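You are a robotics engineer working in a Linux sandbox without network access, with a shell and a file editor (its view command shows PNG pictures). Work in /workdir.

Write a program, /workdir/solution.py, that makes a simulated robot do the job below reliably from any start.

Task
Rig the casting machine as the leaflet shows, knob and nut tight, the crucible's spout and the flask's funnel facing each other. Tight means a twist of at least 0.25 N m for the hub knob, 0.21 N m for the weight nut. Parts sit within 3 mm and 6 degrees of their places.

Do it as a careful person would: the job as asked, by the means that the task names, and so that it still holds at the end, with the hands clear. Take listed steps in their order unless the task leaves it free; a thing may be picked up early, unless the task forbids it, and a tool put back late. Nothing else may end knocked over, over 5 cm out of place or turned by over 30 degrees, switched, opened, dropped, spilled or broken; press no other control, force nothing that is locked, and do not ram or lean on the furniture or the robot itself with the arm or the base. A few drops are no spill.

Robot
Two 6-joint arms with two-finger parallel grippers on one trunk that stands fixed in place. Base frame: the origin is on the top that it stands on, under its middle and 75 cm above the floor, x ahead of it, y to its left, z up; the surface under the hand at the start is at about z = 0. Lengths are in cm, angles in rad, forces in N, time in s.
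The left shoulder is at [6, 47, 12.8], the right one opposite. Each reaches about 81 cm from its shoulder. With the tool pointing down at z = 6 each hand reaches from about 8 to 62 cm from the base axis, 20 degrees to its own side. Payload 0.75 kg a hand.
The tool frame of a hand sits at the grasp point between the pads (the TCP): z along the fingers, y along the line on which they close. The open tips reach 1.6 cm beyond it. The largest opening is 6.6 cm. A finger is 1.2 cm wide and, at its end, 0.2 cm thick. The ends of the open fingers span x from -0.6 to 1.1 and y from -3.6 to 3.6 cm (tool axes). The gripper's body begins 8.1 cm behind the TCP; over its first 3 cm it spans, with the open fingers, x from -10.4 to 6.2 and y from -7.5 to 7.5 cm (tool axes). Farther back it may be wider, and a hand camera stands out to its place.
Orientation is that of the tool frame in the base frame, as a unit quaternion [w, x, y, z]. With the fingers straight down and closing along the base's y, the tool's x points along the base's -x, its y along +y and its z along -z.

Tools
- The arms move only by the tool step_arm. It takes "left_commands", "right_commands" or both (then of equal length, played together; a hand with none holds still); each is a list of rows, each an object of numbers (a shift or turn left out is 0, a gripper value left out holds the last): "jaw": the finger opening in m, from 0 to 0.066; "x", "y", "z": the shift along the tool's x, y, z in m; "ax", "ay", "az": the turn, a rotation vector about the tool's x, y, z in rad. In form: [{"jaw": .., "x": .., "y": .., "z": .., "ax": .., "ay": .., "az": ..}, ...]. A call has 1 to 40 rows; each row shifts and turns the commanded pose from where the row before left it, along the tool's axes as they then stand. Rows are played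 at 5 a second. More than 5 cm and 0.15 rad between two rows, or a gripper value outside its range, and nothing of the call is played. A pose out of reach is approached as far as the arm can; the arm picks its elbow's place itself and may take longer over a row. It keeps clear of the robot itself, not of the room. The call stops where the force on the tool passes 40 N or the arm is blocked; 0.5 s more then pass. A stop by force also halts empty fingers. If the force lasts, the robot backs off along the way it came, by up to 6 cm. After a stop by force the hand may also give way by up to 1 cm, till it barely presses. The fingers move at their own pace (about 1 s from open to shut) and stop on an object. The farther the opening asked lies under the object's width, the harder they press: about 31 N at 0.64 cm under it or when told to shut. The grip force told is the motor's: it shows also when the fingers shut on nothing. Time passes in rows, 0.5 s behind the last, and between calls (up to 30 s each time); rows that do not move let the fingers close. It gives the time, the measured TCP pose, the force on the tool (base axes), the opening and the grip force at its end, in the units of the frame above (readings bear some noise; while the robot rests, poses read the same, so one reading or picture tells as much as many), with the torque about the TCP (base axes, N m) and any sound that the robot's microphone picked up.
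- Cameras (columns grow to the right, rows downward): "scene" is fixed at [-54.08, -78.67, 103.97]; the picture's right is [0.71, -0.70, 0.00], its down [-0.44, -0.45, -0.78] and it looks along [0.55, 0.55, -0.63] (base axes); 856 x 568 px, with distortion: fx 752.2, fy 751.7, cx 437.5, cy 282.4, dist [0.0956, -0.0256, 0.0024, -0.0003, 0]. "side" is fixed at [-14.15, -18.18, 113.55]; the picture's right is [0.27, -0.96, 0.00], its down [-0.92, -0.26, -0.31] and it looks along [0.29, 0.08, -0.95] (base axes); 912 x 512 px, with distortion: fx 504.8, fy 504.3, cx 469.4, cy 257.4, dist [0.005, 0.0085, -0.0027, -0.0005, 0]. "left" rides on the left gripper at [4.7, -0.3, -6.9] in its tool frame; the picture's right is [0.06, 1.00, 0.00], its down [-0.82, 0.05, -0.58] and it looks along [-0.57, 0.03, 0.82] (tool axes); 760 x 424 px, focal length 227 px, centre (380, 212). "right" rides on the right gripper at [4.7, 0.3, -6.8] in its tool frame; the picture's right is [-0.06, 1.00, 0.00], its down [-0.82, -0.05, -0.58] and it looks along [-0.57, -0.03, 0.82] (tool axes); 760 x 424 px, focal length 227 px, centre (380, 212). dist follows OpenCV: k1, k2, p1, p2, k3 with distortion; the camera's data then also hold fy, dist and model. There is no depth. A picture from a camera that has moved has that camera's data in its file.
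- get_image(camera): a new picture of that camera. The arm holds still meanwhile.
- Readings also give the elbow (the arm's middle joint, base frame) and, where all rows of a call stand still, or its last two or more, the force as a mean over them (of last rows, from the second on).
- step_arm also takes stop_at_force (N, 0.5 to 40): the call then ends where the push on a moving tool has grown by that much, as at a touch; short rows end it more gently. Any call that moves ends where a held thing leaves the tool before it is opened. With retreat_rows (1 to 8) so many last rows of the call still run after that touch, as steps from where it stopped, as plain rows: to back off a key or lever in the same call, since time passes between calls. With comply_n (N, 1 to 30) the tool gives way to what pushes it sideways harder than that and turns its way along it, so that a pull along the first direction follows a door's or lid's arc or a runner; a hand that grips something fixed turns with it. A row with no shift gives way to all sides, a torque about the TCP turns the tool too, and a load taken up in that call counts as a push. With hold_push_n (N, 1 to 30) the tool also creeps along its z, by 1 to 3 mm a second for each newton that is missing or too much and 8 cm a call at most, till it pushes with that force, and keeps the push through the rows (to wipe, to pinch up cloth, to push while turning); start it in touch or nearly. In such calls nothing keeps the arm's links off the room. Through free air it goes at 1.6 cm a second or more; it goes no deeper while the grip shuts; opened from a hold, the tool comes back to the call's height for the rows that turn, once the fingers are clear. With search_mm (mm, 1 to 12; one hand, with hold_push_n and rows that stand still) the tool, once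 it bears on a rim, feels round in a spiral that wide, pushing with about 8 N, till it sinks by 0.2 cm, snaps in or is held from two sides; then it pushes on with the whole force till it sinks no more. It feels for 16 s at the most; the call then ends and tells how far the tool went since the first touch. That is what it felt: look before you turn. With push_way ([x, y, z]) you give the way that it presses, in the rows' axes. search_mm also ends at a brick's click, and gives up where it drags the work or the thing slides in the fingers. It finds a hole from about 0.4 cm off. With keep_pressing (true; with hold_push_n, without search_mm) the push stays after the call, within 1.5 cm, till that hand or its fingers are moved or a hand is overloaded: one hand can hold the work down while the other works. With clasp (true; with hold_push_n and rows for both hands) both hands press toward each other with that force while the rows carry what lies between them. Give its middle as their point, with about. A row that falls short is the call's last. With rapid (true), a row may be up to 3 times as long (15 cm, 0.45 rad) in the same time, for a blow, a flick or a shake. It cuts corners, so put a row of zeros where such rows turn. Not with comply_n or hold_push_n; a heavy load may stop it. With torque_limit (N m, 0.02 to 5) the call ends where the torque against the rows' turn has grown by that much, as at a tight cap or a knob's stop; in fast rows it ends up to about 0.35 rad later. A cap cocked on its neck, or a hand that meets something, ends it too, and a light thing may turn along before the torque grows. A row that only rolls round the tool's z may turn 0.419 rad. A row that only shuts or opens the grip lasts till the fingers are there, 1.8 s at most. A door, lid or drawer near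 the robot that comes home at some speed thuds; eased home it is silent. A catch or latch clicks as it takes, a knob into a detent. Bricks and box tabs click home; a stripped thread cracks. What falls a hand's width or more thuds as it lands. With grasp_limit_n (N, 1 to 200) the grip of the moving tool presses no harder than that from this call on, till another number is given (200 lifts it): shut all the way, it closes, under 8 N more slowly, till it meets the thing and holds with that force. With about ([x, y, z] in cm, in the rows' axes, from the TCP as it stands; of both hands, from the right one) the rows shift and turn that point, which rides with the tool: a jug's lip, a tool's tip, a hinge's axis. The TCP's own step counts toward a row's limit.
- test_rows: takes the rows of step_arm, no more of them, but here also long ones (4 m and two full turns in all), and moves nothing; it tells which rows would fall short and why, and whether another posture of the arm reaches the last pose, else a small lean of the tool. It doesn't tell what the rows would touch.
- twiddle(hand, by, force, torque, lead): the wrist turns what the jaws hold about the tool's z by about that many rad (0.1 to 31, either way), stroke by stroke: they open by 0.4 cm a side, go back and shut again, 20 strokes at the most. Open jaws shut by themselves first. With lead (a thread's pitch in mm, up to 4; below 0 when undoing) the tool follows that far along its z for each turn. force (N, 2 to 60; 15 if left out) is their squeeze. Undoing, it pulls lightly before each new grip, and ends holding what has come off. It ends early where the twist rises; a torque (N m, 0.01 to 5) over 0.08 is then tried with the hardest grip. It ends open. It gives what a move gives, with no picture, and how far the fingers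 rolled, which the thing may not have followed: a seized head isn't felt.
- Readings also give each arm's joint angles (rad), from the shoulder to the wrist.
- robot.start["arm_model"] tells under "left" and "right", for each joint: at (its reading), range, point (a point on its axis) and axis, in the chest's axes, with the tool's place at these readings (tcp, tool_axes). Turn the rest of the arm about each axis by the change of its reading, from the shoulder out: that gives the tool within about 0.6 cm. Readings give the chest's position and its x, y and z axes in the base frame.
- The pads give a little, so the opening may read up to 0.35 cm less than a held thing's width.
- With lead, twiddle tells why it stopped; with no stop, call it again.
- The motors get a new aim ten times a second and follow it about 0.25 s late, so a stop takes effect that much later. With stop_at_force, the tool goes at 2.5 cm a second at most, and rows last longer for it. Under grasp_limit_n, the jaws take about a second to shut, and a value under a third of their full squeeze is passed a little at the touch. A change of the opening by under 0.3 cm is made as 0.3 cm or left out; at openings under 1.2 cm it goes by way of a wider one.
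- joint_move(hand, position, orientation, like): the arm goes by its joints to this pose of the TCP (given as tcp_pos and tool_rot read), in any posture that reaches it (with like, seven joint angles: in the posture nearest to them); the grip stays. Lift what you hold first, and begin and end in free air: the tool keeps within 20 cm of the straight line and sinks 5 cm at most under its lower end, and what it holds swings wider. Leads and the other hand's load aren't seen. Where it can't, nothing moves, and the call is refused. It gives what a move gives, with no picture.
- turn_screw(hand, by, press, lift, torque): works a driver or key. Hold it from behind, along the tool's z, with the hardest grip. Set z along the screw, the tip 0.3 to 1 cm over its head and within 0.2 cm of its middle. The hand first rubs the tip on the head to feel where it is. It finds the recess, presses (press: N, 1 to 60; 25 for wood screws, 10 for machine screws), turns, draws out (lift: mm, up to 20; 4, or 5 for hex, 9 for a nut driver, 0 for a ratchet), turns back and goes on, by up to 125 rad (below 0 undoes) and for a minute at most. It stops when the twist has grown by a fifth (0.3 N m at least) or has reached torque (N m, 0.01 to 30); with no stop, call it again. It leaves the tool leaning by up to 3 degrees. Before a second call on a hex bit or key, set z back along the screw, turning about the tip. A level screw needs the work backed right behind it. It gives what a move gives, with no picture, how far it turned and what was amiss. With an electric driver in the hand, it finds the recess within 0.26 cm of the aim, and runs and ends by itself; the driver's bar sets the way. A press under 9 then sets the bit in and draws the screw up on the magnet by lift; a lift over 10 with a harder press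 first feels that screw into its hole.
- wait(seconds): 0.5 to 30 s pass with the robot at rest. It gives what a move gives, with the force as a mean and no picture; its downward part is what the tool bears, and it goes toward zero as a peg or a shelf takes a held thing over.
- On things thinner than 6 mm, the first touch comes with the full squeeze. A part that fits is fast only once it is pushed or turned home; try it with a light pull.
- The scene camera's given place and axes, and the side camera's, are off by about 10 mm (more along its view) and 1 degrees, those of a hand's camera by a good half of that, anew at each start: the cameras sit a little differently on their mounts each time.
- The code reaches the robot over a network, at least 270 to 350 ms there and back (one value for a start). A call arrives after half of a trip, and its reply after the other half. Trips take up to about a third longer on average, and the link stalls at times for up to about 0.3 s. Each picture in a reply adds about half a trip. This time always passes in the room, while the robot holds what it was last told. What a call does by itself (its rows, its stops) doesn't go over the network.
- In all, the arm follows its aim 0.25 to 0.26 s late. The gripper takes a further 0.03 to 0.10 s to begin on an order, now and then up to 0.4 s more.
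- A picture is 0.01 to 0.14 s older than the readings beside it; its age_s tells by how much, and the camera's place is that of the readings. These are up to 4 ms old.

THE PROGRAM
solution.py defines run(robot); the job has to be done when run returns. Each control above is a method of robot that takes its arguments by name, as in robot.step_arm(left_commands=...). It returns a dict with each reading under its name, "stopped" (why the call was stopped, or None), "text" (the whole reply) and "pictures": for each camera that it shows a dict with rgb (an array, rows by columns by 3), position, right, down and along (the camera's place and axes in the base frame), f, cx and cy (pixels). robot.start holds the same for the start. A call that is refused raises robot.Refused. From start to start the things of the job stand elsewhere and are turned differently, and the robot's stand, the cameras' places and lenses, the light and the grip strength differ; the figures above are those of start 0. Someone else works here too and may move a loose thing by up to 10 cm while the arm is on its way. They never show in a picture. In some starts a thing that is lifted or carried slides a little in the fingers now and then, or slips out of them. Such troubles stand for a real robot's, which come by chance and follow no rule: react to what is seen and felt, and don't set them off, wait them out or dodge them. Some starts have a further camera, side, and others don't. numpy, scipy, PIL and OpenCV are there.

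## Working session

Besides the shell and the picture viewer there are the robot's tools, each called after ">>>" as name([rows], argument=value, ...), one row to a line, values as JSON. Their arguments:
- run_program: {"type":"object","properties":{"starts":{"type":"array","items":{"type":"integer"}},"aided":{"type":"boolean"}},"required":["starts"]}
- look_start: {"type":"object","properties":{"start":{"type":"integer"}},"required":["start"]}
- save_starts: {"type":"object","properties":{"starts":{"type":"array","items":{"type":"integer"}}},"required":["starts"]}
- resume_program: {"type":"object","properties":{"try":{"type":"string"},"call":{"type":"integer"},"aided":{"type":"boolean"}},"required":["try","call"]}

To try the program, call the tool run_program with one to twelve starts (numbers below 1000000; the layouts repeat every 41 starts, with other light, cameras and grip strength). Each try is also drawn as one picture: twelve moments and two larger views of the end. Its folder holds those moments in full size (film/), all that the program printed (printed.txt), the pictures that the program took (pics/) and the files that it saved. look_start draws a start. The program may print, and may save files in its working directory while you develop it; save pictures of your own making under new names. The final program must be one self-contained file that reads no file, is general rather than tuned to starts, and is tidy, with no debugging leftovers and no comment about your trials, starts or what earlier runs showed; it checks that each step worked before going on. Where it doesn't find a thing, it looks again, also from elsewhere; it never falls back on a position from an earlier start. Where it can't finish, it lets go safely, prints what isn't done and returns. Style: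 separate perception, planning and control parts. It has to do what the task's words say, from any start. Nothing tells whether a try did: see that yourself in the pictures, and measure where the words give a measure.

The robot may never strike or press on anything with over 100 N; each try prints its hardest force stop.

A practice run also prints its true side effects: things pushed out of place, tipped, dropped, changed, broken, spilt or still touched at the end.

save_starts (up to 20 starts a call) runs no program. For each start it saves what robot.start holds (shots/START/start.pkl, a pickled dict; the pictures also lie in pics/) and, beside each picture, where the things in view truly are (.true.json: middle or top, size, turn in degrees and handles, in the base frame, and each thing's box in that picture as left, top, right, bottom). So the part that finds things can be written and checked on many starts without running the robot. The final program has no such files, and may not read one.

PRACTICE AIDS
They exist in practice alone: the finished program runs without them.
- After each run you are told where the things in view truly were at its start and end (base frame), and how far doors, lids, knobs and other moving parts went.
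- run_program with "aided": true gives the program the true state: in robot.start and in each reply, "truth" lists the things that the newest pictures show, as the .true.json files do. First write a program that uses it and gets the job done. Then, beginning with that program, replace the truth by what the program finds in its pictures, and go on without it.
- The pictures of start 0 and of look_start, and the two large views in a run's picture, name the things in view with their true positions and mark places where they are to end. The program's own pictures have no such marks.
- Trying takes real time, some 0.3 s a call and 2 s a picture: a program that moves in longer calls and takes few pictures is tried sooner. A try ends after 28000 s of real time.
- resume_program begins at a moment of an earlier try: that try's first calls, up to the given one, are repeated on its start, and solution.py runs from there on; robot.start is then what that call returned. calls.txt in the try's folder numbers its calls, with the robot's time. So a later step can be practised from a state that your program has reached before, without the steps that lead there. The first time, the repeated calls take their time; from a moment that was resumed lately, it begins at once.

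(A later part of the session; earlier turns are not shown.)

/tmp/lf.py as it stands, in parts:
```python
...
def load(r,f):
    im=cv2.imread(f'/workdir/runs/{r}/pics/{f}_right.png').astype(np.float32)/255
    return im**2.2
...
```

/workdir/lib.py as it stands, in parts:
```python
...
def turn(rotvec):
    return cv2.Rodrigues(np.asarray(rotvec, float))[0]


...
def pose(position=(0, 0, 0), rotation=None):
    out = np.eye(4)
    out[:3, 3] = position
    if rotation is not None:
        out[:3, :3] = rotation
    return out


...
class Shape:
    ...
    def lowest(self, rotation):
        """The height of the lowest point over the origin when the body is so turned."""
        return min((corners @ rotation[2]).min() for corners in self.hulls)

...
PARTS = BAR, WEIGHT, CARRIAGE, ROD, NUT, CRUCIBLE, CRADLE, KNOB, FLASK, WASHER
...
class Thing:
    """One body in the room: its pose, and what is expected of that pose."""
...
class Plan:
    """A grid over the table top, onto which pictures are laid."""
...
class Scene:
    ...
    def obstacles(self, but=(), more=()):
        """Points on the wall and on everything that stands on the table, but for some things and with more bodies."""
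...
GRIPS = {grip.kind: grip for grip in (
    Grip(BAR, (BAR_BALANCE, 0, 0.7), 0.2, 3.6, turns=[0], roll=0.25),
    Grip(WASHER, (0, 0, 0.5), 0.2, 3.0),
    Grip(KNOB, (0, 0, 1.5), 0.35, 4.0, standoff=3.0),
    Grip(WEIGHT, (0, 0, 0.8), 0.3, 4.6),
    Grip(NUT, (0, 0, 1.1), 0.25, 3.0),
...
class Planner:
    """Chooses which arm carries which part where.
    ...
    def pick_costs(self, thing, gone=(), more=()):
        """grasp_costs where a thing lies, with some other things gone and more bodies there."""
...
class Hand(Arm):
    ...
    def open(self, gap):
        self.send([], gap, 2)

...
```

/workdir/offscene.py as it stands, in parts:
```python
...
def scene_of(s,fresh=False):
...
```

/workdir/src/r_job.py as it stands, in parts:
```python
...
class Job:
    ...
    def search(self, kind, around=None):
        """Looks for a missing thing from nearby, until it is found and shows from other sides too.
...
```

```bash
cd /workdir; cat alltruth.py | head -20; cat > /tmp/s4.py <<'E'
import re,glob,json,numpy as np
P=[]
for s in range(40):
    seen={}
    for f in glob.glob('/workdir/shots/%d/**/*.true.json'%s,recursive=True):
        d=json.load(open(f)); d=d if isinstance(d,list) else d.get('things',d)
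        for t in d: seen[t['name'],tuple(t['centre'])]=t
    P+=[(s,n,c,t['yaw']) for (n,c),t in seen.items() if c[0]<7]
print(sorted([(c[0],c[1],n.split()[-1],s) for s,n,c,y in P]))
M=[]
for d in sorted(glob.glob('/workdir/runs/0[234]*_start*')):
    try: L=[l for l in open(d+'/log.txt') if re.search(r'=====|TROUBLE|lost|search',l)]
    except FileNotFoundError: continue
    for i,l in enumerate(L):
        if ' lost ' in l and '=====' in L[i-1] and int(l[1:l.index(']')])-int(L[i-1][1:L[i-1].index(']')])<6:
            a=re.findall(r'\[([-\d. ]+)\] tilt',L[i-1])
            for k in L[i+1:]:
                m=re.search(r"'truth', \[(.*?)\]",k)
                if m and a:
                    p,q=np.array(a[0].split(),float)[:2],np.array(m[1].split(','),float)[:2]; M.append((d[-12:],l.split()[-1],p.round().tolist(),q.tolist(),round(float(np.linalg.norm(p-q)),1))); break
                if '=====' in k: break
print(len(M)); print([m for m in M if min(m[2][0],m[3][0])<14]); print(sorted(m[4] for m in M))
E
./py /tmp/s4.py; cat offplan.py offscene.py
```

```text
import json,glob,pickle,numpy as np
def truth(s):
    out={}
    for f in glob.glob(f'/workdir/shots/{s}/pics/*.true.json'):
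        j=json.load(open(f)); j=j if isinstance(j,list) else j.get('things',j)
        for t in j: out[(t['name'],tuple(t['centre']))]={k:v for k,v in t.items() if k!='box'}
    return list(out.values())
[(-1.4, 22.4, 'washer', 22), (0.7, -30.6, 'carriage', 34), (2.2, 12.5, 'nut', 28), (2.3, -12.3, 'cradle', 0), (3.2, -25.5, 'carriage', 28), (4.7, -10.1, 'carriage', 38), (4.7, 9.1, 'nut', 37), (4.9, 28.0, 'knob', 17), (5.0, 13.0, 'knob', 8), (6.2, 27.4, 'knob', 37), (6.3, -15.2, 'crucible', 27), (6.4, 20.7, 'counterweight', 39), (6.5, -31.1, 'carriage', 37), (6.7, -30.8, 'crucible', 8), (6.8, 15.9, 'knob', 35)]
60
[('/030_start12', 'knob', [11.0, 33.0], [6.0, 27.4], 8.0), ('/032_start22', 'washer', [-1.0, 22.0], [-2.8, 21.9], 2.0), ('/032_start22', 'washer', [37.0, -36.0], [-2.8, 21.9], 70.3), ('/032_start22', 'washer', [48.0, -3.0], [-2.8, 21.9], 56.5), ('/032_start22', 'washer', [39.0, -25.0], [-2.8, 21.9], 63.2), ('/033_start28', 'carriage', [3.0, -26.0], [6.4, -16.8], 9.6), ('/034_start37', 'nut', [5.0, 9.0], [4.7, 9.1], 0.3), ('/035_start11', 'rod', [13.0, -19.0], [25.8, -3.5], 19.6), ('/036_start37', 'nut', [5.0, 9.0], [4.7, 9.1], 0.3), ('/036_start39', 'knob', [15.0, 26.0], [10.5, 32.5], 7.6), ('/038_start99', 'knob', [6.0, 28.0], [-1.2, 29.9], 7.3), ('041_start119', 'knob', [7.0, 28.0], [6.2, 27.4], 0.5), ('041_start119', 'knob', [7.0, 28.0], [6.2, 27.4], 0.5), ('042_start123', 'cradle', [2.0, -12.0], [-1.1, -9.3], 4.1), ('045_start150', 'washer', [13.0, -2.0], [6.9, -5.4], 6.9), ('045_start151', 'carriage', [3.0, -26.0], [-1.9, -23.3], 5.1)]
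[0.3, 0.3, 0.4, 0.5, 0.5, 0.5, 0.8, 1.9, 2.0, 3.0, 3.5, 4.0, 4.0, 4.1, 4.3, 4.4, 4.4, 4.4, 4.7, 4.8, 4.8, 4.9, 5.1, 5.1, 5.2, 5.3, 5.4, 5.5, 5.6, 6.1, 6.2, 6.6, 6.9, 7.1, 7.3, 7.3, 7.6, 7.7, 7.9, 8.0, 8.0, 8.1, 8.3, 8.6, 8.8, 9.0, 9.1, 9.2, 9.4, 9.6, 9.7, 17.6, 19.6, 50.3, 53.2, 56.1, 56.5, 61.7, 63.2, 70.3]
# planner on cached survey scenes: plays the whole plan
from offscene import *
def play(S,s):
    P=Planner(S); out=[]; t0=time.time()
    for st in STEPS:
        for k in range(7):
            m=P.choose(st)
            out.append('%s%s%.0f%s'%(m.thing.kind.name.split()[-1][:4],'>' if m.spot is not None else ' ',min(m.cost,999),'' if m.way[0]==0 else '(%.0f,%.0f)'%(np.degrees(PITCHES[m.way[0]]),np.degrees(ROLLS[m.way[0]]))))
            if m.spot is None or m.cost>200: break
            m.thing.pose=m.spot
        m.thing.pose=P.target(st,m.angle or 0); S.mounted[st]=m.thing
    print(s,' '.join(out),'%.0fs'%(time.time()-t0),flush=True)
if __name__=='__main__':
    for s in map(int,sys.argv[1:]): play(scene_of(s),s)
# builds scenes from survey logs and caches them
from off import *
import sys,os
def scene_of(s,fresh=False):
    f='runs/010_start%d/scene.pkl'%s; d=load('010_start%d'%s); eyes,shots=shots_of(d)
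    S=Scene(list(eyes.values()))
    if fresh or not os.path.exists(f):
        for E in eyes.values(): E.find_table_tint([v for v in shots if v.eye is E])
        S.find_base(shots); S.find_top(shots)
        for k in range(3):
            if not S.find_parts(shots,S.missing(),SLIGHT,TOPPLED if k else []) and k: break
            S.refine(shots)
        S.heights=clutter(shots,S.things,S.top)
        pickle.dump(([(t.kind.name,t.pose) for t in S.things],S.top,S.heights,[E.errors for E in S.eyes]),open(f,'wb'))
    th,S.top,S.heights,errs=pickle.load(open(f,'rb')); K={k.name:k for k in PARTS+(BASE,)}
    S.things=[Thing(K[n],T) for n,T in th]; S.base=S.things[0]
    for E,e in zip(S.eyes,errs): E.nudge(e-E.errors)
    return S
if __name__=='__main__':
    for s in map(int,sys.argv[1:]): scene_of(s,True)
```

```bash
cd /workdir && cat lib.py off.py | head -30; cat > /tmp/reach.py <<'E'
from offscene import *
S=scene_of(3); S.things=S.things[:1]; P=Planner(S)
S.heights[(Plan.SPOTS[...,0]>6)&(abs(Plan.SPOTS[...,1])<36)&(Plan.SPOTS[...,0]<27)]=0
print('top x from',Plan.SPOTS[S.top][:,0].min())
xs=(-2,0,2,4,6); ys=(-34,-31,-28,-24,-20,-16,-12,-8,-4,0)
obs=S.obstacles()
K={k.name.split()[-1]:k for k in PARTS}
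for name in sys.argv[1:]:
    kind=K[name]; g=GRIPS[kind]; print(name,'  ',ys)
    for x in xs:
        row=[]
        for y in ys:
            if np.hypot(x,y)<7.5 or np.hypot(x-6,y+47)<14: row.append('   .   '); continue
            cs=[]
            for a in (np.arange(6)*(kind.period or 0.26)/6+0.1)[::1 if kind.period else 3]:
                t=Thing(kind,pose([x,y,-kind.shape.lowest(np.eye(3))],turn(a*Z))); S.things[1:]=[t]
                cs.append(P.pick_costs(t).min())
            cs=np.array(cs); row.append('%3d%%/%-2d'%(100*(cs<70).mean(),min(99,cs[cs<70].max()) if (cs<70).any() else 0))
        print('%4d'%x,' '.join(row),flush=True)
E
timeout 570 ./py /tmp/reach.py washer knob carriage cradle flask crucible
```

```text
"""Rigs the centrifugal casting machine as its leaflet shows.

Lengths are in cm, angles in rad unless a name says otherwise; a pose is a 4 x 4 matrix.
"""
import collections
import contextlib
import copy
import functools
import itertools

import cv2
import numpy as np
from scipy.spatial import ConvexHull, cKDTree
from scipy.spatial.transform import Rotation

cv2.setNumThreads(1)


# ======================================================================================
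# Geometry
# ======================================================================================

X, Y, Z = np.eye(3)
FINGERS_DOWN = np.diag([-1.0, 1.0, -1.0])


def unit(v):
    v = np.asarray(v, float)
    return v / np.maximum(np.linalg.norm(v, axis=-1, keepdims=True), 1e-12)

top x from -5.5
washer    (-34, -31, -28, -24, -20, -16, -12, -8, -4, 0)
  -2 100%/48 100%/13 100%/2  100%/2  100%/3  100%/4    0%/0    0%/0     .       .   
   0 100%/36 100%/3  100%/1  100%/1  100%/2  100%/2  100%/3  100%/22    .       .   
   2    .    100%/2  100%/1  100%/1  100%/1  100%/1  100%/2  100%/2     .       .   
   4    .    100%/1  100%/1  100%/1  100%/1  100%/1  100%/1  100%/1     .       .   
   6    .    100%/1  100%/1  100%/1  100%/1  100%/1  100%/1  100%/1     .       .   
knob    (-34, -31, -28, -24, -20, -16, -12, -8, -4, 0)
  -2  50%/49 100%/15 100%/2  100%/2  100%/3    0%/0    0%/0    0%/0     .       .   
   0 100%/55 100%/5  100%/1  100%/1  100%/2  100%/2  100%/3    0%/0     .       .   
   2    .    100%/2  100%/1  100%/1  100%/1  100%/1  100%/2  100%/3     .       .   
   4    .    100%/1  100%/0  100%/0  100%/0  100%/1  100%/1  100%/1     .       .   
   6    .    100%/1  100%/0  100%/0  100%/0  100%/0  100%/0  100%/1     .       .   
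carriage    (-34, -31, -28, -24, -20, -16, -12, -8, -4, 0)
  -2   0%/0   66%/13 100%/24  66%/4   66%/4   66%/13   0%/0    0%/0     .       .   
   0  33%/33  66%/12 100%/20 100%/11 100%/12 100%/12  66%/10  66%/69    .       .   
   2    .     66%/12 100%/17 100%/3  100%/9  100%/4  100%/11 100%/33    .       .   
   4    .    100%/12 100%/13 100%/1  100%/2  100%/2  100%/3  100%/9     .       .   
   6    .    100%/9  100%/9  100%/1  100%/1  100%/1  100%/1  100%/2     .       .   
cradle    (-34, -31, -28, -24, -20, -16, -12, -8, -4, 0)
  -2  16%/62  50%/44  50%/17  66%/23  66%/24  33%/10   0%/0    0%/0     .       .   
   0  50%/67  66%/38  50%/10  66%/19  66%/11  66%/18  66%/33  33%/35    .       .   
   2    .     66%/32  83%/31  83%/19  66%/7   83%/32  66%/19  50%/44    .       .   
   4    .     83%/40  83%/8  100%/44 100%/18 100%/19  83%/19  83%/50    .       .   
   6    .    100%/22 100%/7  100%/7  100%/8  100%/17 100%/20  83%/18    .       .   
flask    (-34, -31, -28, -24, -20, -16, -12, -8, -4, 0)
  -2  16%/52  33%/9   50%/18  33%/5   33%/2   33%/9    0%/0    0%/0     .       .   
   0  16%/28  33%/9   50%/9   50%/6   66%/13  50%/8   33%/7   16%/34    .       .   
   2    .     50%/44  50%/8   66%/7   66%/7   66%/6   66%/30  50%/46    .       .   
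   4    .     66%/26  83%/8   66%/6   66%/4   66%/2   66%/8   50%/5     .       .   
   6    .     83%/23 100%/7  100%/7  100%/8   83%/8   83%/9   66%/9     .       .   
crucible    (-34, -31, -28, -24, -20, -16, -12, -8, -4, 0)
  -2  66%/58  66%/13 100%/13 100%/12  66%/2   66%/13   0%/0    0%/0     .       .   
   0  66%/43 100%/48 100%/12 100%/9  100%/11 100%/12  66%/2   66%/36    .       .   
   2    .    100%/43 100%/11 100%/2  100%/5  100%/6  100%/17  66%/5     .       .   
   4    .    100%/42 100%/11 100%/1  100%/1  100%/2  100%/10 100%/47    .       .   
   6    .    100%/37 100%/5  100%/0  100%/0  100%/1  100%/4  100%/11    .       .   
```

```bash
cd /workdir && ls && wc -l src/*.py
```

```text
alltruth.py
ask
build.py
cal0.py
cal1.py
cal2.py
cal3.py
crop.py
dbg.py
dims.py
hm.py
jl.py
lagplot.py
lg.sh
lib.py
lint.py
mont.py
multifit.py
near.py
off.py
offdet.py
offplan.py
offscene.py
old
parts0.py
pics
pv.py
py
replay.py
runs
shots
sm.sh
solution.py
src
srv.py
start0
sub.py
tr.py
x3.py
x4.py
x5.py
x6.py
x7.py
x_dev.py
x_ledge.py
x_log.py
x_rod.py
xl.py
   115 src/a_head.py
   143 src/b1_shape.py
    96 src/b2_kinematics.py
   214 src/c_models.py
   370 src/d_view.py
    36 src/e_scene.py
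   329 src/f_find.py
   106 src/g_track.py
   510 src/l_plan.py
   157 src/p_arm.py
   301 src/q_hand.py
   248 src/r_job.py
  2625 total
```

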